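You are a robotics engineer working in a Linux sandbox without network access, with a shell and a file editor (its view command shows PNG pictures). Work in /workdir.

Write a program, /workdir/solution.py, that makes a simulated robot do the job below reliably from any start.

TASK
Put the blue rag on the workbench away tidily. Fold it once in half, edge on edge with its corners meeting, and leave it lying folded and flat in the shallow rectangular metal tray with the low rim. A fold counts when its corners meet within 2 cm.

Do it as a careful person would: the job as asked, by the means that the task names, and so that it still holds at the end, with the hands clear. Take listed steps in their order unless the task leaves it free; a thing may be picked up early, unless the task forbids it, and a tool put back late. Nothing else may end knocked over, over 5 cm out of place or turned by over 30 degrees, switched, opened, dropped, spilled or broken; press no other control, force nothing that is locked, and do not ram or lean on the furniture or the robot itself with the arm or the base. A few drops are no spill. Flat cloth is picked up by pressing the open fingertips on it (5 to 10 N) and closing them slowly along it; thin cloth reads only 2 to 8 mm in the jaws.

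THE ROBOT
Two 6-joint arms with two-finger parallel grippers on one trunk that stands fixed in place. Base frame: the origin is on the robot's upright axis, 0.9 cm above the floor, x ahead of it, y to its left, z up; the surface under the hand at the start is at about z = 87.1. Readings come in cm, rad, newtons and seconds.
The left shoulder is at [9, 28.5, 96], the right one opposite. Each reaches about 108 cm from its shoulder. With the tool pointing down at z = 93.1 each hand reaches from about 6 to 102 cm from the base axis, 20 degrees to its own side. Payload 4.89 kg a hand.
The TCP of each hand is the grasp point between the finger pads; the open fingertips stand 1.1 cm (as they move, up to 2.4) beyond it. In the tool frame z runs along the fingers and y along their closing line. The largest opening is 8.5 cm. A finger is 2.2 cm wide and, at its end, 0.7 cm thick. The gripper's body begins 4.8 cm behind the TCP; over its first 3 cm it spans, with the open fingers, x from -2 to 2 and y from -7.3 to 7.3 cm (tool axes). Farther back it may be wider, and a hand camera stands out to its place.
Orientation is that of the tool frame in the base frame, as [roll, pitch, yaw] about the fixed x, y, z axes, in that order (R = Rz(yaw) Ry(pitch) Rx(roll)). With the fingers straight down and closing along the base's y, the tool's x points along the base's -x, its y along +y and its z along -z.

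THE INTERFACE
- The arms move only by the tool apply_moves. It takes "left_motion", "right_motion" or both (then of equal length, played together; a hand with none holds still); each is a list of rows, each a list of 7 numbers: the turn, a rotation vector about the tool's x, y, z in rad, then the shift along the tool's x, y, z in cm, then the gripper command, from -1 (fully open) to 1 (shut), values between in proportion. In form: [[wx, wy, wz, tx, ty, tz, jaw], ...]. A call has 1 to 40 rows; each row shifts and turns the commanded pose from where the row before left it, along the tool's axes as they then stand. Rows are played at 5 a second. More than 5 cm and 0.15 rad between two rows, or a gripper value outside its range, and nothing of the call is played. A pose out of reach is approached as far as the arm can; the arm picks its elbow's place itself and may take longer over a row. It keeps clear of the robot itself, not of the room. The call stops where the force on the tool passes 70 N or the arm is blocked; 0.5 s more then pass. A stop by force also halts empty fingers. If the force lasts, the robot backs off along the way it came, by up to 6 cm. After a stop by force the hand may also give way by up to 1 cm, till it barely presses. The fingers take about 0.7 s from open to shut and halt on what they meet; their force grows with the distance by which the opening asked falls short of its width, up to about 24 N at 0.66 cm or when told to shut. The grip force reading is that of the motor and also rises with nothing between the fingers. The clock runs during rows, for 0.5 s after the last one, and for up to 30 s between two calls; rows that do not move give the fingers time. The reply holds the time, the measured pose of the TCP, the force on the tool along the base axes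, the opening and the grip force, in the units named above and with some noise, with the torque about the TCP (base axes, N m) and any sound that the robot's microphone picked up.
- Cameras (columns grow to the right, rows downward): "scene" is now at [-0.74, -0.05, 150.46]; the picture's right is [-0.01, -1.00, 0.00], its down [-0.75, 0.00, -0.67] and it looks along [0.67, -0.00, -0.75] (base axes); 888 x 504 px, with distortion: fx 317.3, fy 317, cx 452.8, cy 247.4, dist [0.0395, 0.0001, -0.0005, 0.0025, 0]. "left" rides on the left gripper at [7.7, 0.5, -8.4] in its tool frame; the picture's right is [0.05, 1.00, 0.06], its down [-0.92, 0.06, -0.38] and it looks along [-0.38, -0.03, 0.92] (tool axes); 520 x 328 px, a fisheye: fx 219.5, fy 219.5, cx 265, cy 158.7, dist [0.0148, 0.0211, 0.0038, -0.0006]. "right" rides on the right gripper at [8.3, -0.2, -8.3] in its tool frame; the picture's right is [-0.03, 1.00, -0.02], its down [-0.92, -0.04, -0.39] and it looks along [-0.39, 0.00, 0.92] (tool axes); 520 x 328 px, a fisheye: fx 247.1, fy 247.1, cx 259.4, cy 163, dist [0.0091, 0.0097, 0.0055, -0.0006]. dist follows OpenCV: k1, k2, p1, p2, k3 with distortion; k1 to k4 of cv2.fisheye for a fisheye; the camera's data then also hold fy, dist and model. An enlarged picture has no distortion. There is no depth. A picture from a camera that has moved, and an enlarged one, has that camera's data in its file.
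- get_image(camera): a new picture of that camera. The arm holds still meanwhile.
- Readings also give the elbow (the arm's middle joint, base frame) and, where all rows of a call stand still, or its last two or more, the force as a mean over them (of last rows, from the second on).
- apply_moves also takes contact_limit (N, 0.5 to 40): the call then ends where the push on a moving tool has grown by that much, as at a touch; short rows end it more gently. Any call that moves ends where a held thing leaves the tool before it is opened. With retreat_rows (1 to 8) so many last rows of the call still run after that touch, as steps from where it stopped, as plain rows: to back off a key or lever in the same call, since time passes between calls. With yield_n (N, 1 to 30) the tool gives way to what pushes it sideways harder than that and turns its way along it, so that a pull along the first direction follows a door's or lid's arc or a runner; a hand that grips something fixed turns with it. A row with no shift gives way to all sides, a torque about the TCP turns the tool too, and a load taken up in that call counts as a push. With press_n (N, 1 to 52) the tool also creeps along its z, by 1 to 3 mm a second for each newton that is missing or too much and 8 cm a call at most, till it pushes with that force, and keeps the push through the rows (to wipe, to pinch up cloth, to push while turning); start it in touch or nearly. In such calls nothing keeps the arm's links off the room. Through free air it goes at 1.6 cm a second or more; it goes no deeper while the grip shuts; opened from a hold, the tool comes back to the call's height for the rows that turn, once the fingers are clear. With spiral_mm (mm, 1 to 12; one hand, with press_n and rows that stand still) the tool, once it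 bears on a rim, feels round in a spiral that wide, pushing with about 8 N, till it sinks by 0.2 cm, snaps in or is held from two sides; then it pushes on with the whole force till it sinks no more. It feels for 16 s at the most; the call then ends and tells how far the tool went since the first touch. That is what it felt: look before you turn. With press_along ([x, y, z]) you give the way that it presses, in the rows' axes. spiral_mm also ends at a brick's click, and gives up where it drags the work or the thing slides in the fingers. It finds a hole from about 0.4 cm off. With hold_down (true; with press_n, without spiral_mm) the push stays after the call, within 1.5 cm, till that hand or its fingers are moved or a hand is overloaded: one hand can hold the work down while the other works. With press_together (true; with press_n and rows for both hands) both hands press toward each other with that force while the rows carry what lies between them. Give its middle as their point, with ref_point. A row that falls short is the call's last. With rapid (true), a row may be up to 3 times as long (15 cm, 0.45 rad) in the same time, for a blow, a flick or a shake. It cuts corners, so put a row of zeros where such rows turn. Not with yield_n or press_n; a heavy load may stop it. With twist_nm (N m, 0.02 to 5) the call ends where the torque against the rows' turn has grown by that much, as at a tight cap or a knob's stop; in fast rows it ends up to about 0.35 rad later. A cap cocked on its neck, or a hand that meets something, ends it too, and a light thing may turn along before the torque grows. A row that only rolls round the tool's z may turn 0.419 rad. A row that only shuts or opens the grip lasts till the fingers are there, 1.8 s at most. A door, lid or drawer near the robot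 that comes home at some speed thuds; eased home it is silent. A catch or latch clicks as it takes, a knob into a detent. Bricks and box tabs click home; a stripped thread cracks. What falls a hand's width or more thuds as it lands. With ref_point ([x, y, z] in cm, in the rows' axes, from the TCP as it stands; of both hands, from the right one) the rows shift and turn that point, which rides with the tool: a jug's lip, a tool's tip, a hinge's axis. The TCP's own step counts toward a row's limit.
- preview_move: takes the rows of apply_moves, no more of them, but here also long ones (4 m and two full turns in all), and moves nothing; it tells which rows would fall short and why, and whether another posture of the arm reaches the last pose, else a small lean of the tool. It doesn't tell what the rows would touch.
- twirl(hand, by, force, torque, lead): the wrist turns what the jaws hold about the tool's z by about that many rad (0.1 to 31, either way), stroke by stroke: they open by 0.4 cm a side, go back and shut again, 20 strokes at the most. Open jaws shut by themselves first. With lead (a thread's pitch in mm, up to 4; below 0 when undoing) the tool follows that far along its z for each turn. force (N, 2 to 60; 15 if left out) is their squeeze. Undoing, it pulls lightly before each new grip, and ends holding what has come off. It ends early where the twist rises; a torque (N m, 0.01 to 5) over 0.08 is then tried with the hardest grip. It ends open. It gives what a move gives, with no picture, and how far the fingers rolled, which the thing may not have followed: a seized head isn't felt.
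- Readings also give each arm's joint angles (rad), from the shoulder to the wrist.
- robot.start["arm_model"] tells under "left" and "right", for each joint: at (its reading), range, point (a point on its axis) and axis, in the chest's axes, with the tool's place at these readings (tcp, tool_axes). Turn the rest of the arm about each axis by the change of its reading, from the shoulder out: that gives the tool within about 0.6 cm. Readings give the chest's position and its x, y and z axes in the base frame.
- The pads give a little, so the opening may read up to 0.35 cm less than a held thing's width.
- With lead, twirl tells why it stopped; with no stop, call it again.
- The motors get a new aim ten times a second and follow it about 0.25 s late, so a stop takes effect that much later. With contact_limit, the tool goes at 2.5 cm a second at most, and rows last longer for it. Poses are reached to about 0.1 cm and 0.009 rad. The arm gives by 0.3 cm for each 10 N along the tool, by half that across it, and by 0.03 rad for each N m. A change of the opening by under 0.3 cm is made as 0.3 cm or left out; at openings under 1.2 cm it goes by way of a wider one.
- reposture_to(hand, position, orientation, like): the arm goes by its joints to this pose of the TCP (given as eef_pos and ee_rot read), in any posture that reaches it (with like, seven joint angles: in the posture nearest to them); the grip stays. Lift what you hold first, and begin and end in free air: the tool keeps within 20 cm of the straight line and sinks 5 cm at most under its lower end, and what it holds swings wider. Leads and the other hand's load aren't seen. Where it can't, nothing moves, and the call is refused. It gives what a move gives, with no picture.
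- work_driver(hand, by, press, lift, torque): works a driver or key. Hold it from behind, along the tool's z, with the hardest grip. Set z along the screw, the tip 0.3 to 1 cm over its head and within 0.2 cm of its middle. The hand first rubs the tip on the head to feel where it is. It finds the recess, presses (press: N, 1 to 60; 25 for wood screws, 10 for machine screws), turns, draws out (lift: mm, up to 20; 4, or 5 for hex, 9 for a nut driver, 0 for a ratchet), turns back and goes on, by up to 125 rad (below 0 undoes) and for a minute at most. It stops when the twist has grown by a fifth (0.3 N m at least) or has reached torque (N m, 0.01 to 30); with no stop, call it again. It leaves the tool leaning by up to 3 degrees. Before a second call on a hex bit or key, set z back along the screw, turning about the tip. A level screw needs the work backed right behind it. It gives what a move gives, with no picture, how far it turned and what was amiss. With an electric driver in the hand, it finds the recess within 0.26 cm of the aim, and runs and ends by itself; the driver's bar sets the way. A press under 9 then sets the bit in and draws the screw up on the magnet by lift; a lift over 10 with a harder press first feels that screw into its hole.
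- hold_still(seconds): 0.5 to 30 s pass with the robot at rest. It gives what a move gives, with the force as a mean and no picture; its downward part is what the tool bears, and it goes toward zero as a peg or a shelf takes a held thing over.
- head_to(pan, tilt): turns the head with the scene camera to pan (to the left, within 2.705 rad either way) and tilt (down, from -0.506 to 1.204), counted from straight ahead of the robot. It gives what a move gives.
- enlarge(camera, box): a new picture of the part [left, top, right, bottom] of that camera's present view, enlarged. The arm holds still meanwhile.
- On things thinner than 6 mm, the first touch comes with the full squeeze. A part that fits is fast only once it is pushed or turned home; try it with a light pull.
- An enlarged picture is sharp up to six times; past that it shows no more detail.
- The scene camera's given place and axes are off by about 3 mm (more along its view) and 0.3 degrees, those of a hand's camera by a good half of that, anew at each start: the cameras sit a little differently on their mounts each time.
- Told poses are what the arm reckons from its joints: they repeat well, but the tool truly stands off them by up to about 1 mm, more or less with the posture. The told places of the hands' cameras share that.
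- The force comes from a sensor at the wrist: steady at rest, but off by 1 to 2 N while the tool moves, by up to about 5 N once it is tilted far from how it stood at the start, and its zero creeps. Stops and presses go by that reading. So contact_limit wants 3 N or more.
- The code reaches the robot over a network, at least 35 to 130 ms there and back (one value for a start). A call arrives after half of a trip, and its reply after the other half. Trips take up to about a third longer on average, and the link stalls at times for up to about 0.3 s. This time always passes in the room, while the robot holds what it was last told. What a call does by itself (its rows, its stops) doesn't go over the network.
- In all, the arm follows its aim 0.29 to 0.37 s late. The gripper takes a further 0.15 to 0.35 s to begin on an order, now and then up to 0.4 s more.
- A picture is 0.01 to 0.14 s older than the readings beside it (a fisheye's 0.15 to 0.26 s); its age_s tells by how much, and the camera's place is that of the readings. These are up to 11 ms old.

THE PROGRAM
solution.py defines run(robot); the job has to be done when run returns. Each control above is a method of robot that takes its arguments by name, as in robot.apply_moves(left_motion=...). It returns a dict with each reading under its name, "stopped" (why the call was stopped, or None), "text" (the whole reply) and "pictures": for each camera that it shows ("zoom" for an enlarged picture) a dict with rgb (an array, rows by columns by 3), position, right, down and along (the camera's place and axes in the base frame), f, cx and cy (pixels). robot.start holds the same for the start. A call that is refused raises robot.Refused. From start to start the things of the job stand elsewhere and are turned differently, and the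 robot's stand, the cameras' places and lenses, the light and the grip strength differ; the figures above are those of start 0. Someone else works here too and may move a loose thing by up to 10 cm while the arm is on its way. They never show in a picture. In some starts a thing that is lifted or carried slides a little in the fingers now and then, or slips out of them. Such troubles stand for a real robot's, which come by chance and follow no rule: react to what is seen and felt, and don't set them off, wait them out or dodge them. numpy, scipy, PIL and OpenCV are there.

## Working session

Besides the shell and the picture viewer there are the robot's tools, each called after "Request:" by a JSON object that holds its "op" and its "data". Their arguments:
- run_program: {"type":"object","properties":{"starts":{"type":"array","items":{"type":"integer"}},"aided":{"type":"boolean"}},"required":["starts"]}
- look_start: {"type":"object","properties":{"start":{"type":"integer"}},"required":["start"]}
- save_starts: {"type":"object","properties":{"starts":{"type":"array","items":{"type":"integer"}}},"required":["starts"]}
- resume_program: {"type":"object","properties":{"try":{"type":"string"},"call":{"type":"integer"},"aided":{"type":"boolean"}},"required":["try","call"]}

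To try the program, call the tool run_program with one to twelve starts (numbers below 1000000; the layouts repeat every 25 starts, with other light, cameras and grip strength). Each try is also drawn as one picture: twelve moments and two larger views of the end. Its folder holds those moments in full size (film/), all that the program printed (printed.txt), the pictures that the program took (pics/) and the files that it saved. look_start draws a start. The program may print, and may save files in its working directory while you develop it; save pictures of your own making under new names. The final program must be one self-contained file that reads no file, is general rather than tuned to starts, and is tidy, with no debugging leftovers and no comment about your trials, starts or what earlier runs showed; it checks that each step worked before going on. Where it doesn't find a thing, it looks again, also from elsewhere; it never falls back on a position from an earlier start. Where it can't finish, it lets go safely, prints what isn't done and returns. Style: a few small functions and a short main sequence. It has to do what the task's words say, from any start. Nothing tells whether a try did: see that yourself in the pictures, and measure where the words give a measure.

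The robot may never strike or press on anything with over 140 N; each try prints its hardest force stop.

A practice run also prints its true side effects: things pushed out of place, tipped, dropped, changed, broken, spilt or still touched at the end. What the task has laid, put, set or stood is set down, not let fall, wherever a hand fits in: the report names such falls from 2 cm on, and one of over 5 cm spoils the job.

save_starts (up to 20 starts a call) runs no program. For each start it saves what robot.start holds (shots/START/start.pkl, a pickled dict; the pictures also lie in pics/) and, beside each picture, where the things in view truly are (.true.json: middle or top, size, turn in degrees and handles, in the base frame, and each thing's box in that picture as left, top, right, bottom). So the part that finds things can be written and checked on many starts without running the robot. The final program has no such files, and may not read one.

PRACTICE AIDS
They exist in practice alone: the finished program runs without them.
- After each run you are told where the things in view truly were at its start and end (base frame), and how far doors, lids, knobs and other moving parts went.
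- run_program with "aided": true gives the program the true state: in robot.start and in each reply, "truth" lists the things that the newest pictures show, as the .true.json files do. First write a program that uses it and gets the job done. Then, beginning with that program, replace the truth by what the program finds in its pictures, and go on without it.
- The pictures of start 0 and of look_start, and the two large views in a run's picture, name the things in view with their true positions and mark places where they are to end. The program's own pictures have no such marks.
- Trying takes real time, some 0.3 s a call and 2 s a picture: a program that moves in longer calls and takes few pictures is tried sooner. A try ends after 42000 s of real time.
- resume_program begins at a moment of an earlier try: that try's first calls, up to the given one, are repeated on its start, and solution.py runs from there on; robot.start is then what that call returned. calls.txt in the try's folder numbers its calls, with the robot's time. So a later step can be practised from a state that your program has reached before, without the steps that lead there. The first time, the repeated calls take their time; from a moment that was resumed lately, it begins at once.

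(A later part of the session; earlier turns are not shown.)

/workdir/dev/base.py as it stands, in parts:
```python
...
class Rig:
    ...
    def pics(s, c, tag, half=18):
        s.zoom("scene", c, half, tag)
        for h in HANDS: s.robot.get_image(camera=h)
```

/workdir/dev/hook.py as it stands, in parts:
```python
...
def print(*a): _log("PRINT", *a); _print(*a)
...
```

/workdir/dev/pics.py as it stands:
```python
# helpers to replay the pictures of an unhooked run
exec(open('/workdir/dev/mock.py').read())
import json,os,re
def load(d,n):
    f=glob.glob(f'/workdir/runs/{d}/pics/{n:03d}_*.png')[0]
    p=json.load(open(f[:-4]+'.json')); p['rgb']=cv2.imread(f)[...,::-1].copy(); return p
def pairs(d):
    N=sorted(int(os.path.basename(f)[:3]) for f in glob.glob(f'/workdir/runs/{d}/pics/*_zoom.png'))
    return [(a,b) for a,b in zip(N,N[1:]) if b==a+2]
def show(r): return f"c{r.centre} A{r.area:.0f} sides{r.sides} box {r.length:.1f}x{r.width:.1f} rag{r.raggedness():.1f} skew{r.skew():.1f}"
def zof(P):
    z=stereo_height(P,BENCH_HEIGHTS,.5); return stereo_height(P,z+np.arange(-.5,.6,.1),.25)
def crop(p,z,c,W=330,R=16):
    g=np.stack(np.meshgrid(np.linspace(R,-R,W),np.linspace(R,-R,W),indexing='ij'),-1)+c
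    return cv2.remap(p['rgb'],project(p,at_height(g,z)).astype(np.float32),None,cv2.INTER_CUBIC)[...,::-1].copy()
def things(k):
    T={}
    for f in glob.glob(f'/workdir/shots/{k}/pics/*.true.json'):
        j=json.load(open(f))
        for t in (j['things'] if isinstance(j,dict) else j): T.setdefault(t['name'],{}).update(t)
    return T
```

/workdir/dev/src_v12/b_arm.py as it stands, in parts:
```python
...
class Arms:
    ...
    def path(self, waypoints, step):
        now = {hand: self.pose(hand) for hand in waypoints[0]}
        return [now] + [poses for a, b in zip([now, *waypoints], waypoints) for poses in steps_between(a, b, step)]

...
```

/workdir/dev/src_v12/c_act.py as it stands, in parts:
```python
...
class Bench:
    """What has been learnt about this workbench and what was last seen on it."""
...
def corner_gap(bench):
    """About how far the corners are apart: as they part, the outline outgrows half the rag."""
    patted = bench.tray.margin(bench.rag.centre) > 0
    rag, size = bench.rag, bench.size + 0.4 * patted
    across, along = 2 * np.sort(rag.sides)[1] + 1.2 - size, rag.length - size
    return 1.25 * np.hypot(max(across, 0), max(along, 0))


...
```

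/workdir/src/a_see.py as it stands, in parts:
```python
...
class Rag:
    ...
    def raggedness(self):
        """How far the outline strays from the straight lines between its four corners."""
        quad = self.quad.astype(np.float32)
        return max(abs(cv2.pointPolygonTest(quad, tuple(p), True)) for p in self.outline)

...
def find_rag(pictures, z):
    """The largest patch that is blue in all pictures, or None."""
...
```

View /workdir/dev/s.png

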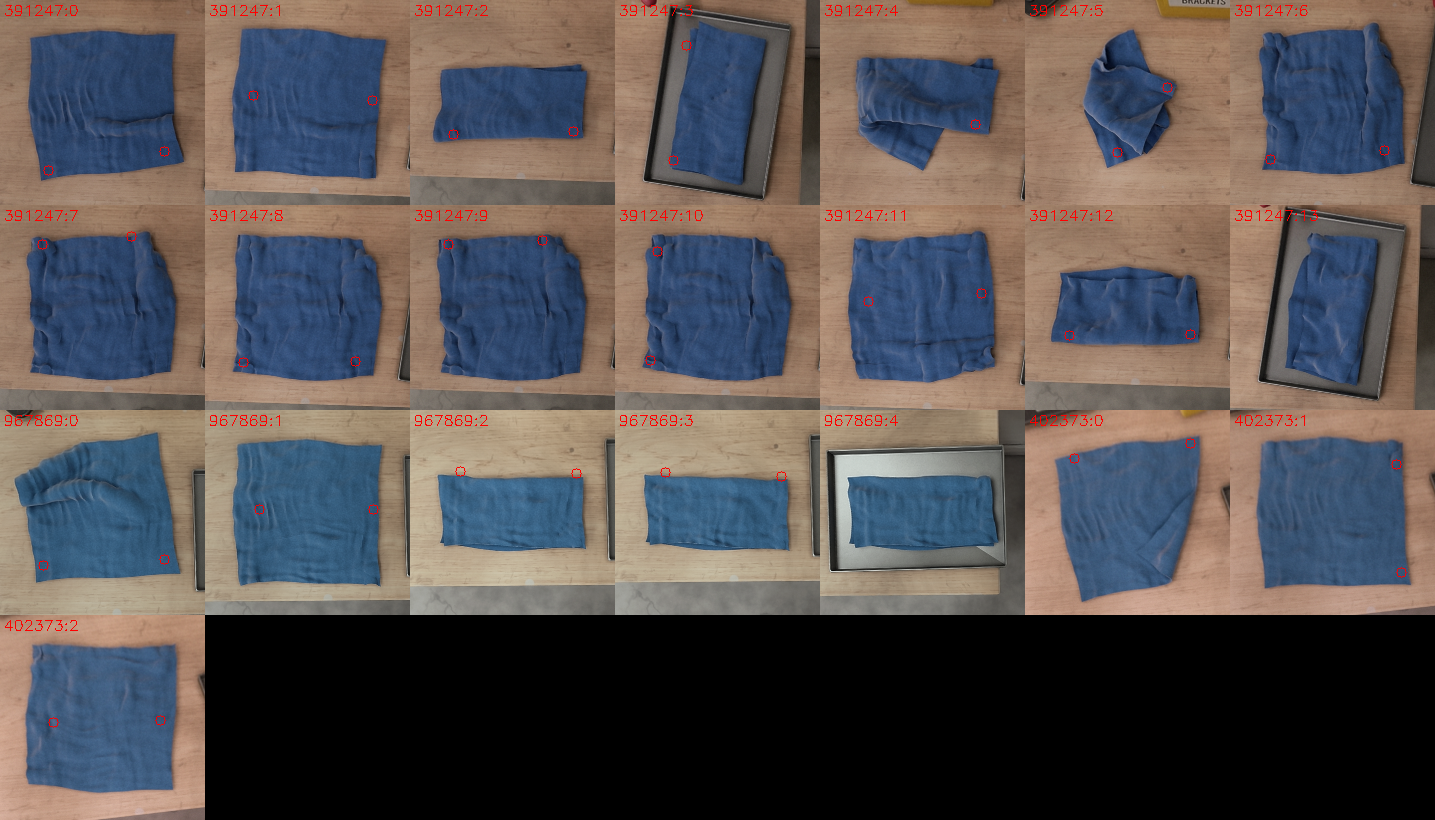

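```bash
cd /workdir; cat > dev/t17.py <<'EOF'
# replays the fold check on the looks of an unhooked run
exec(open('/workdir/dev/pics.py').read())
from types import SimpleNamespace as S
ims=[]
for d in sorted(glob.glob(f'runs/{sys.argv[1]}_*')):
    d=os.path.basename(d); PP=pairs(d); z=zof([load(d,n) for n in PP[0]])-.2; out=[]; size=None; seen=set()
    for i,pr in enumerate(PP[1:9],1):
        if i+1<len(PP) and PP[i+1][0]-pr[0]<7: continue
        P=[load(d,n) for n in pr]; r=find_rag(P,z)
        if d[9:] in sys.argv and len(seen)<2 and i>1: ims.append(crop(P[1],z,r.centre,480,15))
        if r.area>400 and not seen: size=(r.sides.max()+24.4)/2; op=r; continue
        tray=r.centre[1]<-12
        if tray in seen or len(seen)==2: continue
        seen.add(tray); b=Bench(size=size,doubled=True,tray=S(margin=lambda p:tray-.5),rag=r)
        out.append('s%.1f l%.1f r%.1f est %.1f'%(np.sort(r.sides)[1],r.length,r.raggedness(),corner_gap(b)))
    print(int(d[9:])%25,'size %.1f'%size,' | '.join(out))
if ims: cv2.imwrite('dev/s.png',np.hstack(ims))
EOF
python3 dev/t17.py 032 391247; grep -n "" runs/032_start391247/calls.txt | sed -n 72,90p | cut -d: -f2 | tr '\n' ';'
```

```text
20 size 24.1 s11.6 l24.7 r1.0 est 0.7 | s12.1 l24.8 r0.9 est 1.0
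21 size 23.5 s10.8 l23.9 r1.5 est 0.5 | s11.1 l23.9 r0.9 est 0.0
22 size 24.0 s11.9 l24.5 r0.9 est 1.3 | s12.4 l25.3 r1.3 est 2.3
13 size 23.9 s11.5 l24.1 r0.5 est 0.4 | s11.7 l24.6 r1.0 est 0.5
23 size 23.9 s11.2 l24.3 r1.0 est 0.5 | s11.7 l24.7 r1.0 est 0.6
14 size 24.0 s11.8 l24.6 r0.7 est 0.7
24 size 24.0 s11.7 l24.7 r0.4 est 1.1 | s11.6 l25.0 r1.0 est 0.7
15 size 24.0 s11.3 l24.5 r0.9 est 0.7 | s11.7 l24.7 r0.8 est 0.6
16 size 23.9 s11.5 l24.2 r0.7 est 0.5 | s11.5 l24.6 r0.8 est 0.3
17 size 24.1 s12.0 l24.7 r0.6 est 1.7 | s11.9 l25.0 r0.5 est 1.0
18 size 24.1 s11.6 l24.8 r0.3 est 1.0 | s12.0 l25.1 r0.6 est 1.2
19 size 24.0 s11.2 l24.1 r1.0 est 0.1 | s11.7 l24.8 r1.2 est 0.5
72 124.6 s apply_moves;73 126.0 s apply_moves;74 127.5 s apply_moves;75 131.0 s apply_moves;76 133.3 s apply_moves;77 137.3 s apply_moves;78 140.8 s apply_moves;79 141.0 s get_image;80 141.1 s enlarge;81 141.6 s get_image;82 146.4 s apply_moves;83 146.5 s get_image;84 146.6 s enlarge;85 146.6 s get_image;86 146.7 s enlarge;87 151.4 s apply_moves;88 153.1 s apply_moves;89 155.3 s apply_moves;90 155.3 s get_image;
```

View /workdir/dev/s.png

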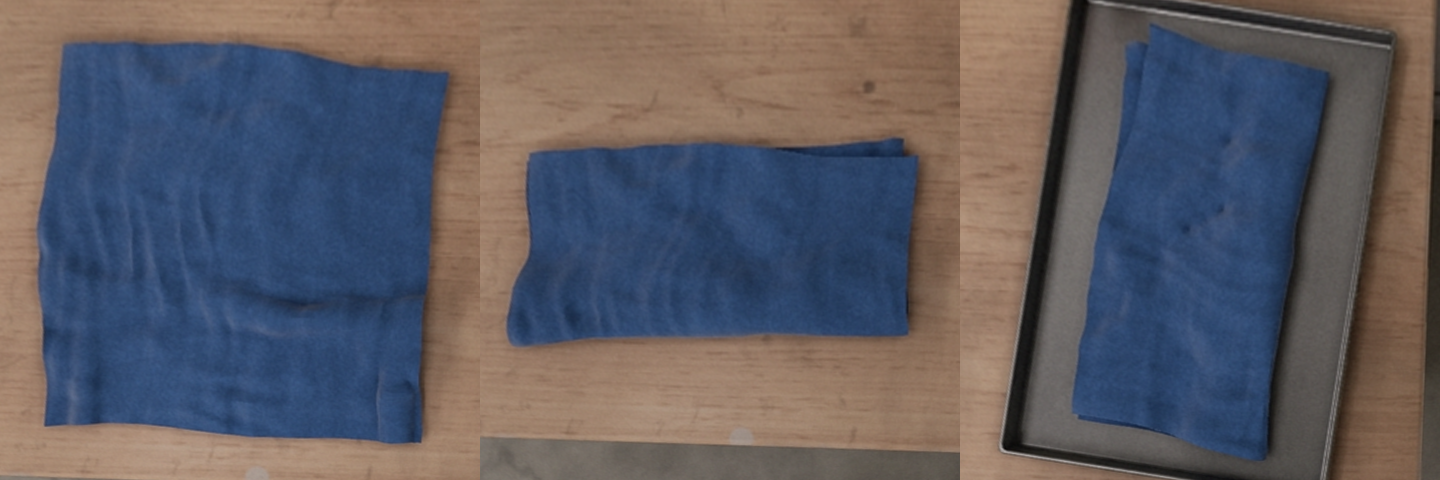

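```bash
cd /workdir && ls && ls dev | head -80 && cat src/c_act.py
```

```text
__pycache__
data
dev
pics
runs
shots
solution.py
src
start0
base.py
build.sh
choice.py
dry.py
e1.py
e2.py
e3.py
e4.py
e5.py
e6.py
e7.py
ed.py
ends.py
f.png
feas.py
feas2.py
feas3.py
foldrows.pkl
folds.pkl
geo.py
hang.py
hook.py
hov.py
kin.py
l.sh
looks.py
m.sh
m1.png
m2.png
m3.png
m3.py
mk.sh
mock.py
mont.py
pic.py
pick.py
pics.py
raw.py
s.png
seq.py
seq2.py
sheet.py
src_v1
src_v10
src_v11
src_v12
src_v2
src_v3
src_v4
src_v5
src_v6
src_v7
src_v8
src_v9
st.sh
t1.py
t10.py
t11.py
t12.py
t13.py
t14.py
t15.py
t16.py
t17.py
t2.py
t3.py
t4.py
t5.py
t6.py
t7.py
t8.py
t9.py
trays.pkl
v1.py
v2.py
v3.py
var.py
var_bias.py
var_disturb.py
var_recover.py
# ---------------------------------------------------------------- looking

@dataclass
class Bench:
    """What has been learnt about this workbench and what was last seen on it."""
    z: float = BENCH_HEIGHTS.mean()   # height of its top
    spot: np.ndarray = None           # where the rag first lay, so there is room to work on it
    size: float = RAG_SIZE            # the rag's side
    rag_place: np.ndarray = None      # where to look for the rag first
    views: list = None                # the latest close-ups of the rag
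    rag: Rag = None
    tray: Tray = None
    obstacles: np.ndarray = None
    lead: tuple = (0.0, 0.0)          # the way in which the rag was last drawn out
    grip: object = None               # the Grip by which it was last held
    doubled: bool = False             # whether it lies in two layers, as it was laid by its midline
    stuck: bool = False               # whether the last spread left it as far from open as it was
    pinches: int = 0                  # since a step last went through, counted up to three
    spreads: int = 0                  # since the last fold
    folds: int = 0


def viewing_pose(hand, target, z, aside=0.0):
    """A pose whose camera sees the bench around the target, clear of the fingers."""
    for angle in np.arange(0.05, 0.7, 0.05):
        rotation = lean(AHEAD, angle) * fingers_down()
        tip = at_height(target + [0, aside], z) - rotation.apply([2.4, 0, 28.8])
        pose = Pose(tip, rotation, WIDEST)
        if spare_reach(hand, pose) > 0:
            break
    return pose


def parked(z, **busy):
    """Poses by hand in which those that are not busy keep out of the way."""
    return {hand: busy.get(hand) or Pose(np.array([52.0, 34.0 * side, z + 28]), fingers_down(), WIDEST)
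            for hand, side in SIDE.items()}


def spot_rag(arms, z):
    """The rag's rough place by the head camera, which looks around until it shows."""
    for pan, tilt in ((-0.1, 0.7), (0.3, 0.8), (-0.5, 0.8), (0.0, 1.0)):
        arms.robot.head_to(pan=pan, tilt=tilt)
        pictures = [arms.picture(camera) for camera in ("scene", *SIDE)]
        for other in pictures[1:]:
            rag = find_rag([pictures[0], other], z)
            if rag:
                return rag.centre
        arms.go(parked(z))
    raise Setback("the rag is not to be seen on the bench")


def rag_pictures(arms, near, z):
    """Close-ups from both hands, taken again until they are centred on the rag."""
    for _ in range(4):
        arms.go({hand: viewing_pose(hand, near, z, 12 * SIDE[hand]) for hand in SIDE})
        pictures = [arms.close_up(hand, near, z) for hand in SIDE]
        rag = find_rag(pictures, z)
        if rag and dist(rag.centre, near) < 3.5:
            return pictures
        near = rag.centre if rag else spot_rag(arms, z)
    raise Setback("there is no clear view of the rag")


def survey(arms, bench):
    """Finds the rag for the first time, and from it the bench's height."""
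    pictures = rag_pictures(arms, spot_rag(arms, bench.z), bench.z)
    z = stereo_height(pictures, BENCH_HEIGHTS, 0.5)
    bench.z = stereo_height(pictures, z + np.arange(-0.5, 0.6, 0.1), 0.25) - 0.4
    rag = find_rag(pictures, bench.z)
    bench.size = np.clip(np.sort(rag.sides)[2] + 0.5, 0.92 * RAG_SIZE, 1.08 * RAG_SIZE)
    bench.spot = bench.rag_place = (rag.outline.min(axis=0) + rag.outline.max(axis=0)) / 2


def look_at_tray(arms, bench):
    """Sights the tray from the hand or the head, then measures it from straight above."""
    rough = bench.tray
    for lookout in ([0, -30], [-8, -40], [8, -20], [0, 15]):
        for camera in ("right", "scene"):
            rough = rough or find_tray([arms.picture(camera)], bench.z)
        near = rough.centre if rough else bench.spot + lookout
        arms.go(parked(bench.z, right=viewing_pose("right", near, bench.z)))
        picture = arms.close_up("right", near, bench.z)
        rough = find_tray([picture], bench.z)
        if rough and dist(rough.centre, near) < 5:
            return measure_tray(picture, bench.z, rough)
    raise Setback("the tray is not to be seen")


def glimpse_tray(arms, z):
    """The tray as the hands see it from where they are, if need be with the head's help; or None."""
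    pictures = [arms.picture(hand) for hand in SIDE]
    return find_tray(pictures, z) or find_tray([*pictures, arms.picture("scene")], z)


def keep_spot_off_tray(bench):
    """Shifts the free spot sideways while a rag laid there would come too near the tray's rim."""
    away = np.array([0, np.copysign(1, bench.spot[1] - bench.tray.centre[1])])
    flank = bench.size * (np.linspace(-0.6 * AHEAD, 0.4 * AHEAD, 12) - away / 2)
    while max(map(bench.tray.margin, bench.spot + flank)) > -2.5:
        bench.spot = bench.spot + away / 2


def look(arms, bench):
    if bench.spot is None:
        survey(arms, bench)
    bench.tray = look_at_tray(arms, bench)
    keep_spot_off_tray(bench)
    bench.obstacles = find_obstacles(arms.picture("right"), bench.z)
    bench.views = rag_pictures(arms, bench.rag_place, bench.z + CLOTH)
    rag = find_rag(bench.views, bench.z + CLOTH)
    bench.doubled = bench.doubled and rag.width < 0.7 * bench.size
    bench.stuck = bench.spreads > 0 and rag.area < 1.12 * bench.rag.area
    bench.rag, bench.rag_place = rag, rag.centre


def misfit(picture, rag, z):
    """The area near a hand's camera where the rag is not as it was seen before."""
    view = plan_view(picture, z)
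    near = dist(plan_grid(), picture["position"][:2]) < 17
    slack = np.ones((9, 9), np.uint8)
    appeared = (blueness(view) > 0.2) & blue_mask(picture, z + 2.5) & (cv2.dilate(rag.mask, slack) == 0)
    vanished = (blueness(view) < -0.05) & (view.max(axis=2) > 110) & (cv2.erode(rag.mask, slack) > 0)
    return ((appeared | vanished) & near).sum() * CELL ** 2


def is_open(bench):
    """Whether the rag lies as a full square; creases that outlast spreading are put up with."""
    rag, slack = bench.rag, 0.75 + 0.8 * min(bench.spreads, 2)
    return (np.ptp(rag.sides) < slack and rag.skew() < slack + 0.4
            and rag.raggedness() < slack + 0.5 and rag.area > 0.85 * bench.size ** 2)


def corner_gap(bench):
    """About how far the corners are apart: as they part, the outline outgrows half the rag."""
    patted = bench.tray.margin(bench.rag.centre) > 0
    rag, size = bench.rag, bench.size + 0.4 * patted
    across, along = 2 * np.sort(rag.sides)[1] + 1.2 - size, rag.length - size
    return 1.25 * np.hypot(max(across, 0), max(along, 0))


def is_folded(bench):
    """Whether the rag lies as a neat half, with its corners together."""
    if not bench.doubled or bench.spreads:
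        return False
    rag, size = bench.rag, bench.size
    shortest, _, long, _ = np.sort(rag.sides)
    return (corner_gap(bench) < MOST_GAP and rag.raggedness() < 1.8
            and size / 2 - 2.8 < shortest and rag.width < size / 2 + 1.6 and long > size - 3.3)


def is_put_away(bench):
    return is_folded(bench) and bench.tray.margin(bench.rag.outline) > -0.3


# ---------------------------------------------------------------- handling cloth

GAPE = 2.2   # the opening from which the fingers gather one layer of cloth


@dataclass
class Grip:
    """The hands side by side, moving as one; yaw is the way that they face.

    With no twist the hands close along the line between them, and their inner fingers stay put.
    With a quarter turn they close across it; scoop tells whether the front (1) or the rear (-1)
    fingers do all the moving.
    """
    place: np.ndarray
    yaw: float
    span: float
    twist: float = 0.0
    tilt: float = 0.0
    scoop: int = 0
    hands: tuple = tuple(SIDE)

    @classmethod
    def between(cls, left, right, inset, **more):
        return cls((left + right) / 2, heading(left_of(right - left)), dist(left, right) - 2 * inset, **more)

    def advanced(self, ahead):
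        return replace(self, place=self.place + ahead * direction(self.yaw))

    def at(self, z, tilt=0.0, opening=0.0, aside=0.0):
        along = direction(self.yaw)
        place = self.place + self.scoop * opening / 2 * along + aside * left_of(along)
        out = (self.span + (opening if self.span and not self.twist else 0)) / 2 * left_of(along)
        rotation = lean(along, self.tilt + tilt) * fingers_down(self.yaw + self.twist)
        return {hand: Pose(at_height(place + SIDE[hand] * out, z), rotation, opening) for hand in self.hands}

    def standing(self, z, opening):
        """Poses that set both fingertips of each hand down at once, or None."""
        closing = left_of(direction(self.yaw + self.twist))
        tightest = eased(self.at(z + 4), at_height([closing], 0), 0.5, tries=4)
        return tightest and {hand: Pose(pose.tip + 1.1 * abs(tightest[hand].rotation.as_matrix()[2, 0]) * UP,
                                        tightest[hand].rotation, opening)
                             for hand, pose in self.at(z, opening=opening).items()}

    def swing(self, other, z):
        """Waypoints to the other grip's place and yaw, on which the hands keep their distance."""
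        count = 2 + int(abs(other.yaw - self.yaw) / 0.1)
        return [replace(self, place=place, yaw=yaw).at(z) for place, yaw
                in zip(np.linspace(self.place, other.place, count), np.linspace(self.yaw, other.yaw, count))]


def shifted(poses, shift=0.0, opening=None):
    return {hand: pose.moved(shift, opening) for hand, pose in poses.items()}


def clearance(bench, poses, *rods):
    """How near the hands, and any further rods, are to the tall things."""
    for pose in poses.values():
        fingers = [(pose.tip, pose.tip + pose.rotation.apply([0, out, -8]), 3) for out in (-2.5, 2.5)]
        rods += (*fingers, *gripper_rods(pose))
    return gap(spheres(*rods), (bench.obstacles, 0))


def can_pinch(bench, grip):
    """Whether the hands reach, clear of the tall things and of the tray's rim."""
    poses = grip.standing(bench.z, GAPE) if abs(grip.yaw) < 2.4 and grip.yaw + grip.twist > -2.8 else None
    return (poses and clearance(bench, poses) > 0.8
            and all(abs(bench.tray.margin(finger[:2])) > 1.7 for pose in poses.values()
                    for finger in pose.tip + pose.rotation.apply([[0, 1.5, 0], [0, -1.5, 0]])))


def touch_down(arms, bench, grip, opening, heights):
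    """Lowers the hands by way of these heights until they feel the bench, which also tells its height."""
    poses = grip.standing(bench.z, opening)
    if not poses:
        raise Setback("a place is out of reach")
    for height in heights:
        arms.go(parked(bench.z, **shifted(poses, height * UP)))
    if not arms.move(shifted(poses, -2 * UP), step=0.4, contact_limit=4):
        raise Setback("the fingers felt no bench")
    above = np.mean([arms.pose(hand).tip[2] - pose.tip[2] for hand, pose in poses.items()])
    if above > 1.4:
        raise Setback("a hand met something above the rag")
    bench.z += above


def slide_fingers(arms, grip, openings, force):
    """Presses the fingertips on the rag and slides them through these openings."""
    now = arms.poses(grip.hands)
    start = grip.at(0, opening=now[grip.hands[0]].opening)
    steps = [{hand: now[hand].moved(pose.tip - start[hand].tip, opening)
              for hand, pose in grip.at(0, opening=opening).items()} for opening in openings]
    arms.move(*[now] * 5, *steps, *steps[-1:] * 3, press_n=force)


def pinch(arms, bench, grip):
    """Shuts the fingers slowly along the rag, so that it rises between them; after a miss they gather more."""
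    gape = GAPE + 0.5 * bench.pinches
    touch_down(arms, bench, grip, gape, heights=(18, gape + 0.3))
    if max(misfit(arms.picture(hand), bench.rag, bench.z) for hand in grip.hands) > 12:
        raise Setback("the rag has moved")
    slide_fingers(arms, grip, [*np.arange(1.3, gape - 0.3, 0.45)[::-1], 0], force=8)
    bench.grip, bench.pinches = grip, min(bench.pinches + 1, 3)
    if not all(map(arms.holds, grip.hands)):
        raise Setback("the fingers caught no cloth")


def unpinch(arms, grip):
    """Opens the fingers along the bench, which smooths the gathered cloth out again."""
    slide_fingers(arms, grip, np.arange(1.3, GAPE + 1.3, 0.5), force=5)


def carry(arms, *waypoints, step=1.3):
    arms.go(*waypoints, step=step)
    if not all(map(arms.holds, SIDE)):
        raise Setback("the rag slipped out")


def rise(arms, z):
    arms.go({hand: pose.moved(max(0, z + 18 - pose.tip[2]) * UP) for hand, pose in arms.poses().items()}, step=2.5)


def trail_down(arms, bench, holder):
    """Draws the rag that hangs from one hand in over the bench's front edge and across its free spot."""
    rise(arms, bench.z + 17)
    bench.rag_place, bench.lead, bench.doubled = bench.spot, direction(0.8), False
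    route = at_height(bench.spot, bench.z) + [[-26, -9, 35], [-26, -9, 12], [-12, -9, 5], [2, -5, 3], [8.5, 13, 1]]
    rotation = fingers_down(bench.grip.twist)
    arms.go(*(parked(bench.z, **{holder: Pose(tip, rotation, 0)}) for tip in route), step=2)


def let_go(arms, bench):
    """Sets the rag down, where it was taken if it has barely left there, and lifts the open hands clear."""
    holders = [hand for hand in SIDE if arms.holds(hand) and arms.pose(hand).tip[2] > bench.z + 3]
    with suppress(Setback, arms.robot.Refused):
        for holder in holders[:1]:
            taken = bench.grip.at(bench.z + 1)
            if holder in taken and dist(arms.pose(holder).tip, taken[holder].tip) < 11:
                arms.go(taken, step=1.3)
            else:
                trail_down(arms, bench, holder)
    with suppress(Setback, arms.robot.Refused):
        arms.move(shifted(arms.poses(), 0.7 * UP, opening=3.0))
        rise(arms, bench.z)


# ---------------------------------------------------------------- spreading

def corner_doubts(bench):
    """How unlike the cloth's own corners each corner of the outline is.

    Those are square, and they trail, unless the doubled rag was last drawn by both its hems.
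    """
    rag, lead = bench.rag, np.negative(bench.lead) if bench.doubled and bench.spreads else bench.lead
    odd = sum(np.maximum(0, np.abs(rag.inner_angles(span) - 1.53) - 0.2) for span in (3.0, 6.0))
    leading = ((rag.outline - rag.centre) @ lead > 3) & (bench.spreads > 1 or rag.area < 0.7 * bench.size ** 2)
    return {k: 5 * (odd[k] + leading[k]) for k in rag.corners}


def edge_grips(bench):
    """Grips at two corners that may be the ends of one edge: (doubt, grip, way to the rag's body)."""
    rag, size, doubts = bench.rag, bench.size, corner_doubts(bench)
    bite = 0.3 + 0.3 * bench.pinches if bench.doubled else 1.2   # only the layer that sticks out
    for i, j in permutations(doubts, 2):
        ends = rag.outline[[i, j]]
        between = np.roll(rag.outline, -i, axis=0)[:(j - i) % len(rag.outline) + 1]
        bend = np.abs((between - ends[0]) @ unit(left_of(ends[1] - ends[0]))).max()
        doubt = doubts[i] + doubts[j] + abs(dist(*ends) - size) + max(0, bend - 1)
        for way, tilt in ((1, 0.0), (-1, 0.35)) if 14 < dist(*ends) < size + 1.5 and bend < 7 else ():
            grip = Grip.between(*ends[::way], inset=2.9, tilt=tilt).advanced(way * (bite - tilt))
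            yield doubt + 0.8 * abs(grip.yaw) + way * (1.2 if bench.spreads else -0.35), grip, way


def corner_grips(bench):
    """Grips of one hand at one corner, for a heap that no edge opens; not twice in a row."""
    outline, again = bench.rag.outline, bench.grip is not None and len(bench.grip.hands) == 1
    handicap = 20 if again or bench.rag.area > 0.57 * bench.size ** 2 else -4 if bench.stuck else 8
    bite = 1.5 + 0.3 * bench.pinches
    for (k, doubt), hand in product(corner_doubts(bench).items(), SIDE):
        inward = unit(outline.take([k - 12, k + 12], axis=0, mode="wrap").mean(axis=0) - outline[k])
        grip = Grip(outline[k] + bite * inward, heading(inward * np.sign(inward[0])), 0, hands=(hand,))
        yield doubt + handicap - 0.01 * SIDE[hand] * outline[k, 1], grip, 0


def spread(arms, bench):
    """Lifts the rag by its likeliest corners and lays it down more open."""
    for _, grip, way in sorted([*edge_grips(bench), *corner_grips(bench)], key=lambda option: option[0]):
        if can_pinch(bench, grip):
            break
    else:
        raise Setback("no corner of the rag can be taken")
    if bench.doubled and not bench.spreads:   # hems that part at one end only are taken there alone
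        depths = {hand: pose.tip[:2] @ bench.lead for hand, pose in grip.at(0).items()}
        grip.hands = tuple(hand for hand in grip.hands if depths[hand] < min(depths.values()) + 0.7)
    pinch(arms, bench, grip)
    if len(grip.hands) == 2:
        lay_out(arms, bench, grip, way)
    else:
        trail_down(arms, bench, *grip.hands)
        let_go(arms, bench)
    bench.spreads += 1


def lay_out(arms, bench, grip, way):
    """Hangs the rag from two neighbouring corners, so that it falls open, and lays it on its free spot.

    Held by its far edge it is drawn up over the bench's front edge, which combs out a tucked corner.
    """
    z, size = bench.z, bench.size
    middle = bench.spot - 2.5 * AHEAD
    end = replace(grip, place=middle, yaw=0.0).advanced(way * (1 - size / 2))
    if way > 0:
        points = ((18, size + 1.5, 0), (size + 1, size - 0.5, 0.5), (12, size - 11.5, 0.5),
                  (2.5, 3, 0.2), (0, 0.7, 0))
    else:
        points = ((-size - 11, size + 1.5, 0), (-size - 11, 11, -0.5), (-18, 5, -0.5),
                  (-2.5, 3, -0.2), (0, 1, 0))
    carry(arms, grip.advanced(3 * way).at(z + 10),
          *grip.advanced(6 * way).swing(end.advanced(points[0][0]), z + points[0][1]), step=2)
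    bench.rag_place, bench.lead = middle, -way * AHEAD
    carry(arms, *(end.advanced(ahead).at(z + up, tilt) for ahead, up, tilt in points))
    touch_down(arms, bench, end, 0, heights=(0.7,))
    unpinch(arms, end)
    rise(arms, z)


# ---------------------------------------------------------------- folding and putting away

@dataclass
class Landing:
    """A way to lay the doubled rag down: hems first, then paid out and towed into place."""
    over: Grip     # above the middle of that place
    way: int       # whether the hands then go forward or backward
    aside: float   # they come down so far to one side, and draw in once they are low
    tow: float = 5.5

    def waypoints(self, bench):
        hang, tow, tilt = bench.size / 2 - 1.2, max(self.tow, 1.2 * abs(self.aside)), 0.3
        points = [(-3 - tow, hang + 4.3, 0, 1), (-2 - tow, hang + 1.8, 0.2, 1), (1.5 - tow, hang - 1.2, tilt, 1),
                  (hang - 0.5 - tow, 3.3, tilt, 1), (hang, 1.2, tilt, 0)]
        hems = self.over.advanced(-self.way * (hang / 2 + 0.7))
        return [hems.advanced(self.way * on).at(bench.z + up, -self.way * tilt, aside=part * self.aside)
                for on, up, tilt, part in points]

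    def clearance(self, poses, bench):
        """How near the grippers and the rag that trails from them are to the tall things."""
        left, right = (poses[hand].tip for hand in SIDE)
        beyond, hang = 2.5 * unit(left - right), bench.size / 2 - 1.2
        drop = min(hang, left[2] - bench.z)
        fall = at_height(self.way * direction(self.over.yaw) * (drop - hang), -drop)
        crease = np.linspace(left + beyond, right - beyond, 12)
        return clearance(bench, poses, *((top, top + fall, 0.5) for top in crease))

    def cost(self, bench):
        wanted = self.waypoints(bench)
        found = list(takewhile(bool, map(eased, wanted)))
        if len(found) < len(wanted):
            return np.inf
        leaning = max((a[hand].rotation.inv() * b[hand].rotation).magnitude()
                      for a, b in zip(wanted, found) for hand in SIDE)
        nearest = min(self.clearance(poses, bench)
                      for a, b in zip(found, found[1:]) for poses in steps_between(a, b, 1.5))
        turned_over = self.way * self.over.scoop < 0
        return leaning + 0.1 * (abs(self.over.yaw) + abs(self.aside)) + 0.5 * turned_over + max(0, 1.8 - nearest)


def plan_landing(grip, bench):
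    """The landing that keeps clear of the tall things with the least leaning and towing."""
    yaws = [heading(sign * left_of(bench.tray.axis)) for sign in (1, -1)]
    landings = [Landing(replace(grip, place=bench.tray.centre, yaw=yaw), way, aside)
                for yaw, way, aside in product(yaws, (1, -1), np.arange(-6, 7, 1.5)) if -1.2 < yaw < 2.4]
    best = min(landings, key=lambda landing: landing.cost(bench))
    if best.cost(bench) > 3.5:
        raise Setback("there is no clear way into the tray")
    return best


def bench_landing(grip, bench):
    """A landing on the rag's free spot, with the side up that will be up in the tray."""
    over = replace(grip, place=bench.spot - bench.size / 4 * AHEAD, yaw=0.0)
    way = plan_landing(grip, bench).way
    return Landing(over, way, aside=0, tow=13 if way > 0 else 7)


def line_grip(bench, lines):
    """A grip across both ends of the first of these lines that the hands can take, or None."""
    grips = (Grip.between(*ends, inset, twist=-np.pi / 2)
             for inset in (2.0, 3.5) for line in lines for ends in permutations(line))
    return next((grip for grip in grips if can_pinch(bench, grip)), None)


def approach(arms, bench, grip, landing):
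    """Brings the hanging rag to where its landing begins; returns the grip as it stands there."""
    start = np.mean([pose.tip for pose in landing.waypoints(bench)[0].values()], axis=0)
    there = replace(landing.over, place=start[:2])
    carry(arms, *grip.swing(there, start[2]), step=2)
    return there


def lay_down(arms, bench, landing, pat=False):
    """Lands the doubled rag, lets go of its crease and, if asked, pats that flat."""
    bench.rag_place, bench.doubled = landing.over.place, True
    bench.lead = landing.way * direction(landing.over.yaw)
    carry(arms, *landing.waypoints(bench))
    poses, on = arms.poses(), at_height(bench.lead, 0)
    arms.go(shifted(poses, 0.3 * on + 0.6 * UP, GAPE))
    arms.go(shifted(poses, 1.3 * on + 4 * UP, GAPE), step=1.8)
    if pat:
        arms.go(shifted(poses, 4 * UP))
        arms.move(shifted(poses, -0.8 * UP), step=0.4, contact_limit=3)
    rise(arms, bench.z)
    arms.go(replace(landing.over, place=bench.spot, yaw=0.0).at(bench.z + 25, opening=WIDEST))


def fold(arms, bench):
    """Lifts the rag by its midline, so that the halves hang together, and lays them on the bench."""
    grip = line_grip(bench, bench.rag.midlines())
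    if not grip:
        return spread(arms, bench)
    landing = bench_landing(grip, bench)
    pinch(arms, bench, grip.advanced(0.1))
    if not bench.folds:
        bench.size = np.mean([find_rag(bench.views, bench.z + CLOTH).sides.max() + 0.4, RAG_SIZE])
    bench.folds, bench.spreads = bench.folds + 1, 0
    approach(arms, bench, grip, landing)
    lay_down(arms, bench, landing)


def put_in_tray(arms, bench):
    """Carries the folded rag by its crease to the tray, which it follows if that has moved."""
    quad, bite = bench.rag.quad, 1.1 + 0.3 * bench.pinches
    grip = line_grip(bench, [quad[np.argsort(quad @ bench.lead)[2:]] - bite * bench.lead])
    if not grip:
        return spread(arms, bench)
    grip.scoop = np.sign(bench.lead @ direction(grip.yaw))
    landing = plan_landing(grip, bench)
    pinch(arms, bench, grip)
    for looks_left in (2, 1, 0):
        grip = approach(arms, bench, grip, landing)
        tray = looks_left and glimpse_tray(arms, bench.z)
        if not tray or tray.matches(bench.tray):
            break
        bench.tray = tray
        landing = plan_landing(grip, bench)
    lay_down(arms, bench, landing, pat=True)


# ---------------------------------------------------------------- the job

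def run(robot):
    arms, bench = Arms(robot), Bench()
    for steps_left in range(MOST_STEPS, -1, -1):
        try:
            look(arms, bench)
            if is_put_away(bench):
                print("The rag lies folded in the tray.")
                return
            if steps_left:
                step = put_in_tray if is_folded(bench) else fold if is_open(bench) else spread
                step(arms, bench)
                bench.pinches = 0
        except (Setback, robot.Refused) as setback:
            print("Setback:", setback)
            let_go(arms, bench)
    print("Not done: the rag is", "folded but not in the tray." if is_folded(bench)
          else "not lying folded in the tray.")
```

```bash
cd /workdir && cat src/a_see.py
```

```text
"""Fold the blue rag in half and leave it lying flat in the shallow metal tray.

The program looks, does the step that the rag's state calls for, and looks again:
a rumpled rag is spread, an open one is folded, a folded one is carried to the tray.
Lengths are in cm, angles in rad, places in the base frame.
"""
from contextlib import suppress
from dataclasses import dataclass, replace
from itertools import combinations, permutations, product, takewhile

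import cv2
import numpy as np
from scipy import ndimage
from scipy.optimize import minimize
from scipy.spatial.distance import cdist
from scipy.spatial.transform import Rotation

SIDE = {"left": 1, "right": -1}
UP = np.array([0.0, 0.0, 1.0])
AHEAD = np.array([1.0, 0.0])

BENCH_HEIGHTS = np.arange(82.0, 94.0, 0.5)   # searched by stereo, then settled by touch
RAG_SIZE = 24.0                              # nominal; weighed against what is measured
CLOTH = 0.2                                  # its thickness
TRAY_SIZES = np.outer([0.92, 0.95, 0.98, 1.01, 1.04], [29.0, 20.0])
RIM_HEIGHT = 1.5
HANDLE_HEIGHT = 6.5                          # of a hand brush that stands on its bristles
BIN_HEIGHT = 11.0

PLAN_ORIGIN = np.array([38.0, -66.0])        # the part of the bench that plan views cover
PLAN_EXTENT = np.array([76.0, 116.0])
CELL = 0.15

MOST_GAP = 2.0                               # between corners that count as meeting
MOST_STEPS = 24


class Setback(Exception):
    """A step did not go as planned: let go, look again and carry on from there."""


# ---------------------------------------------------------------- geometry

def unit(v):
    return v / (np.linalg.norm(v, axis=-1, keepdims=True) + 1e-9)


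def dist(a, b):
    return np.linalg.norm(np.subtract(a, b), axis=-1)


def left_of(v):
    return np.array([-v[1], v[0]])


def heading(v):
    return np.arctan2(v[1], v[0])


def direction(angle):
    return np.array([np.cos(angle), np.sin(angle)])


def at_height(xy, z):
    xy = np.asarray(xy, float)
    return np.concatenate([xy, np.full(xy.shape[:-1] + (1,), z)], axis=-1)


def project(picture, points):
    """Pixels at which a picture shows points of the base frame."""
    rays = points - np.asarray(picture["position"])
    x, y, z = (rays @ np.asarray(picture[axis]) for axis in ("right", "down", "along"))
    k = picture.get("dist")
    if picture.get("model") == "fisheye":
        radius = np.hypot(x, y) + 1e-9
        angle = np.arctan2(radius, z)
        scale = angle * np.polyval([*k[3::-1], 1], angle ** 2) / radius
        u, v = x * scale, y * scale
    else:
        u, v = x / np.maximum(z, 0.1), y / np.maximum(z, 0.1)
        if k is not None:
            r2 = u * u + v * v
            scale = np.polyval([k[4], k[1], k[0], 1], r2)
            u, v = (u * scale + 2 * k[2] * u * v + k[3] * (r2 + 2 * u * u),
                    v * scale + 2 * k[3] * u * v + k[2] * (r2 + 2 * v * v))
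    return np.stack([picture["cx"] + picture["f"] * u,
                     picture["cy"] + picture.get("fy", picture["f"]) * v], axis=-1)


def plan_grid(cell=CELL):
    axes = [np.arange(0, extent, cell) for extent in PLAN_EXTENT]
    return np.stack(np.meshgrid(*axes), axis=-1) + PLAN_ORIGIN


def plan_view(picture, z, cell=CELL):
    """The picture laid onto the plane at height z: columns run along x, rows along y."""
    pixels = project(picture, at_height(plan_grid(cell), z)).astype(np.float32)
    return cv2.remap(np.asarray(picture["rgb"], np.uint8), pixels, None, cv2.INTER_LINEAR)


# ---------------------------------------------------------------- the rag in pictures

def blueness(rgb):
    """Well above 0 on the rag, about 0 on grey and black, below 0 on wood."""
    smooth = cv2.GaussianBlur(rgb.astype(np.float32), (0, 0), 1.0)
    return (smooth[..., 2] - smooth[..., 0]) / (smooth[..., 2] + smooth[..., 0] + 30)


def blue_mask(picture, z, cell=CELL):
    return blueness(plan_view(picture, z, cell)) > 0.13


def stereo_height(pictures, heights, cell):
    """The height at which the blue patches of the pictures cover each other best."""
    def agreement(z):
        masks = [blue_mask(picture, z, cell) for picture in pictures]
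        return np.all(masks, axis=0).sum() / (np.any(masks, axis=0).sum() + 1)
    return float(max(heights, key=agreement))


class Rag:
    """The rag's outline from above, counter-clockwise, with its corners and bounding box."""
    SPACING = 0.25

    def __init__(self, contour):
        self.mask = np.zeros(plan_grid().shape[:2], np.uint8)
        cv2.fillPoly(self.mask, [contour], 1)
        points = (contour[:, 0] * CELL + PLAN_ORIGIN).astype(np.float32)
        if cv2.contourArea(points, oriented=True) < 0:
            points = points[::-1].copy()
        moments = cv2.moments(points)
        self.area = moments["m00"]
        self.centre = np.array([moments["m10"], moments["m01"]]) / self.area
        self.width, self.length = sorted(cv2.minAreaRect(points)[1])
        along = np.concatenate([[0], np.cumsum(dist(points[1:], points[:-1]))])
        even = np.arange(0, along[-1], self.SPACING)
        self.outline = np.stack([np.interp(even, along, c) for c in points.T], axis=-1)
        self.angles = self.inner_angles(3.0)
        sharpest = ndimage.minimum_filter1d(self.angles, 21, mode="wrap")
        self.corners = np.flatnonzero((self.angles == sharpest) & (self.angles < 2.5))
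        self.quad = self.largest_quad()
        self.sides = dist(self.quad, np.roll(self.quad, -1, axis=0))

    def inner_angles(self, span):
        steps = round(span / self.SPACING)
        before = np.roll(self.outline, steps, axis=0) - self.outline
        after = np.roll(self.outline, -steps, axis=0) - self.outline
        return (heading(before.T) - heading(after.T)) % (2 * np.pi)

    def largest_quad(self):
        """The four outline points that span most area, from the near right one on."""
        picks = [np.argmax(self.outline @ d) for d in ([-1, -1], [1, -1], [1, 1], [-1, 1])]
        for i in list(range(4)) * 3:
            diagonal = self.outline[picks[i - 1]] - self.outline[picks[(i + 1) % 4]]
            picks[i] = np.argmax(self.outline @ left_of(diagonal))
        quad = self.outline[picks]
        return np.roll(quad, -np.argmin(quad.sum(axis=1)), axis=0)

    def midlines(self):
        """The ends of the two lines that mirror the corners onto each other best, the crosswise one first."""
        first, second = self.quad[2:] - self.quad[:2]
        half = (first + second + left_of(first - second)) / 8
        halves = sorted([half, left_of(half)], key=lambda h: abs(h[0]))
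        return [self.quad.mean(axis=0) + [h, -h] for h in halves]

    def raggedness(self):
        """How far the outline strays from the straight lines between its four corners."""
        quad = self.quad.astype(np.float32)
        return max(abs(cv2.pointPolygonTest(quad, tuple(p), True)) for p in self.outline)

    def skew(self):
        return abs(dist(self.quad[0], self.quad[2]) - dist(self.quad[1], self.quad[3]))


def find_rag(pictures, z):
    """The largest patch that is blue in all pictures, or None."""
    mask = np.all([blue_mask(picture, z) for picture in pictures], axis=0).astype(np.uint8)
    mask = cv2.morphologyEx(mask, cv2.MORPH_CLOSE, np.ones((3, 3), np.uint8))
    contours, _ = cv2.findContours(mask, cv2.RETR_EXTERNAL, cv2.CHAIN_APPROX_NONE)
    contours = [c for c in contours if 50 < cv2.contourArea(c) * CELL ** 2 < 1.5 * RAG_SIZE ** 2]
    return Rag(max(contours, key=cv2.contourArea)) if contours else None


# ---------------------------------------------------------------- the tray in pictures

@dataclass
class Tray:
    centre: np.ndarray
    axis: np.ndarray
    size: np.ndarray
    score: float

    def margin(self, points):
        """How far the outermost of the points stays inside the rim."""
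        local = (points - self.centre) @ np.stack([self.axis, left_of(self.axis)], axis=1)
        return float((self.size / 2 - np.abs(local)).min())

    def matches(self, other):
        return dist(self.centre, other.centre) < 1.7 and abs(self.axis @ left_of(other.axis)) < 0.09


def rim_fits(shades, yaw, cell):
    """The best tray-sized rectangles that lie at this yaw."""
    span = int(np.hypot(*shades[0].shape))
    turn = cv2.getRotationMatrix2D((0, 0), np.degrees(yaw), 1)
    turn[:, 2] = span / 2 - turn[:, :2] @ np.array(shades[0].shape[::-1]) / 2
    turned = [cv2.warpAffine(shade, turn, (span, span), borderValue=np.nan) for shade in shades]
    dy, dx = (np.nan_to_num(np.abs(g)) for g in np.gradient(turned, axis=(1, 2)))
    length, width = (0.9 * TRAY_SIZES.mean(axis=0) / cell).astype(int) | 1
    ends = cv2.blur(np.clip((dx - 2 * dy).max(axis=0) / 0.15, 0, 1), (3, width))
    flanks = cv2.blur(np.clip((dy - 2 * dx).max(axis=0) / 0.15, 0, 1), (length, 3))
    for size in TRAY_SIZES:
        a, b = np.round(size / 2 / cell).astype(int)
        score = (np.roll(ends, a, 1) * np.roll(ends, -a, 1)
                 * np.roll(flanks, b, 0) * np.roll(flanks, -b, 0))
        _, best, _, place = cv2.minMaxLoc(score)
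        centre = cv2.invertAffineTransform(turn) @ [*place, 1] * cell + PLAN_ORIGIN
        yield Tray(centre, direction(yaw), 2 * cell * np.array([a, b]), max(best, 0) ** 0.25)


def wall_evidence(picture, z, centre, outward, distances, length):
    """How well a wall shows at these distances from the centre: by an edge at its top and at its foot."""
    shade = np.log(np.asarray(picture["rgb"], np.float32) + 20)
    offsets = np.arange(distances.min(), distances.max(), 0.05)
    along = np.linspace(-0.4, 0.4, 60)[:, None, None] * length * left_of(outward)
    points = centre + offsets[:, None] * outward + along
    evidence = 1.0
    for height in (z, z + RIM_HEIGHT):
        pixels = project(picture, at_height(points, height)).astype(np.float32)
        profile = np.median(cv2.remap(shade, pixels, None, cv2.INTER_LINEAR), axis=0)
        edges = np.abs(np.gradient(profile, axis=0)).sum(axis=1)
        evidence = evidence * ndimage.gaussian_filter1d(edges, 3)
    return np.interp(distances, offsets, evidence)


def rim_shade(picture, z, cell):
    """The brightness of the plan view at the rim's height, left open where the rag hides it."""
    view = plan_view(picture, z + RIM_HEIGHT, cell)
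    hidden = ndimage.maximum_filter((view.max(axis=2) == 0) | (blueness(view) > 0.13), 5)
    return np.where(hidden, np.nan, np.log(view.mean(axis=2, dtype=np.float32) + 20))


def find_tray(pictures, z):
    """The tray by the four straight edges of its rim, each in any of the pictures, or None."""
    cell = 0.25
    shades = [rim_shade(picture, z, cell) for picture in pictures]

    def best(yaws):
        return max((t for yaw in yaws for t in rim_fits(shades, yaw, cell)), key=lambda t: t.score)
    tray = best(np.radians(np.arange(-90, 90, 3)))
    tray = best(heading(tray.axis) + np.radians(np.arange(-2, 2.1, 0.5)))
    return tray if tray.score > 0.33 else None


def measure_tray(picture, z, rough):
    """The tray's place and size from its walls, in a picture that shows them all from above."""
    axes = np.array([rough.axis, left_of(rough.axis)])
    sizes, shifts = np.linspace(TRAY_SIZES[0], TRAY_SIZES[-1], 25), np.arange(-1.5, 1.5, 0.05)
    fits = np.prod([[wall_evidence(picture, z, rough.centre, sign * axes[i], sizes[:, [i]] / 2 + sign * shifts,
                                   rough.size[1 - i]) for i in (0, 1)] for sign in (1, -1)], axis=0)
    best = np.argmax(fits.max(axis=2).prod(axis=0))
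    return replace(rough, centre=rough.centre + shifts[fits[:, best].argmax(axis=1)] @ axes, size=sizes[best])


def find_obstacles(picture, z):
    """Points on the tall things near the work: the red brush's handle and the yellow bin."""
    def stands_out(channel, height, excess, cell=0.6):
        more, less = cv2.split(plan_view(picture, height, cell).astype(np.float32))[channel:channel + 2]
        tint = (more - less) / (more + less + 30)
        mask = ndimage.binary_opening(tint > np.percentile(tint[more > 0], 76) + excess, np.ones((2, 2)))
        return plan_grid(cell)[mask & ~ndimage.binary_erosion(mask)]
    red, yellow = stands_out(0, z + HANDLE_HEIGHT, 0.21), stands_out(1, z, 0.12)
    return np.vstack([at_height(red, z + HANDLE_HEIGHT),
                      *(at_height(yellow, z + up) for up in np.linspace(3, BIN_HEIGHT, 4))])
```

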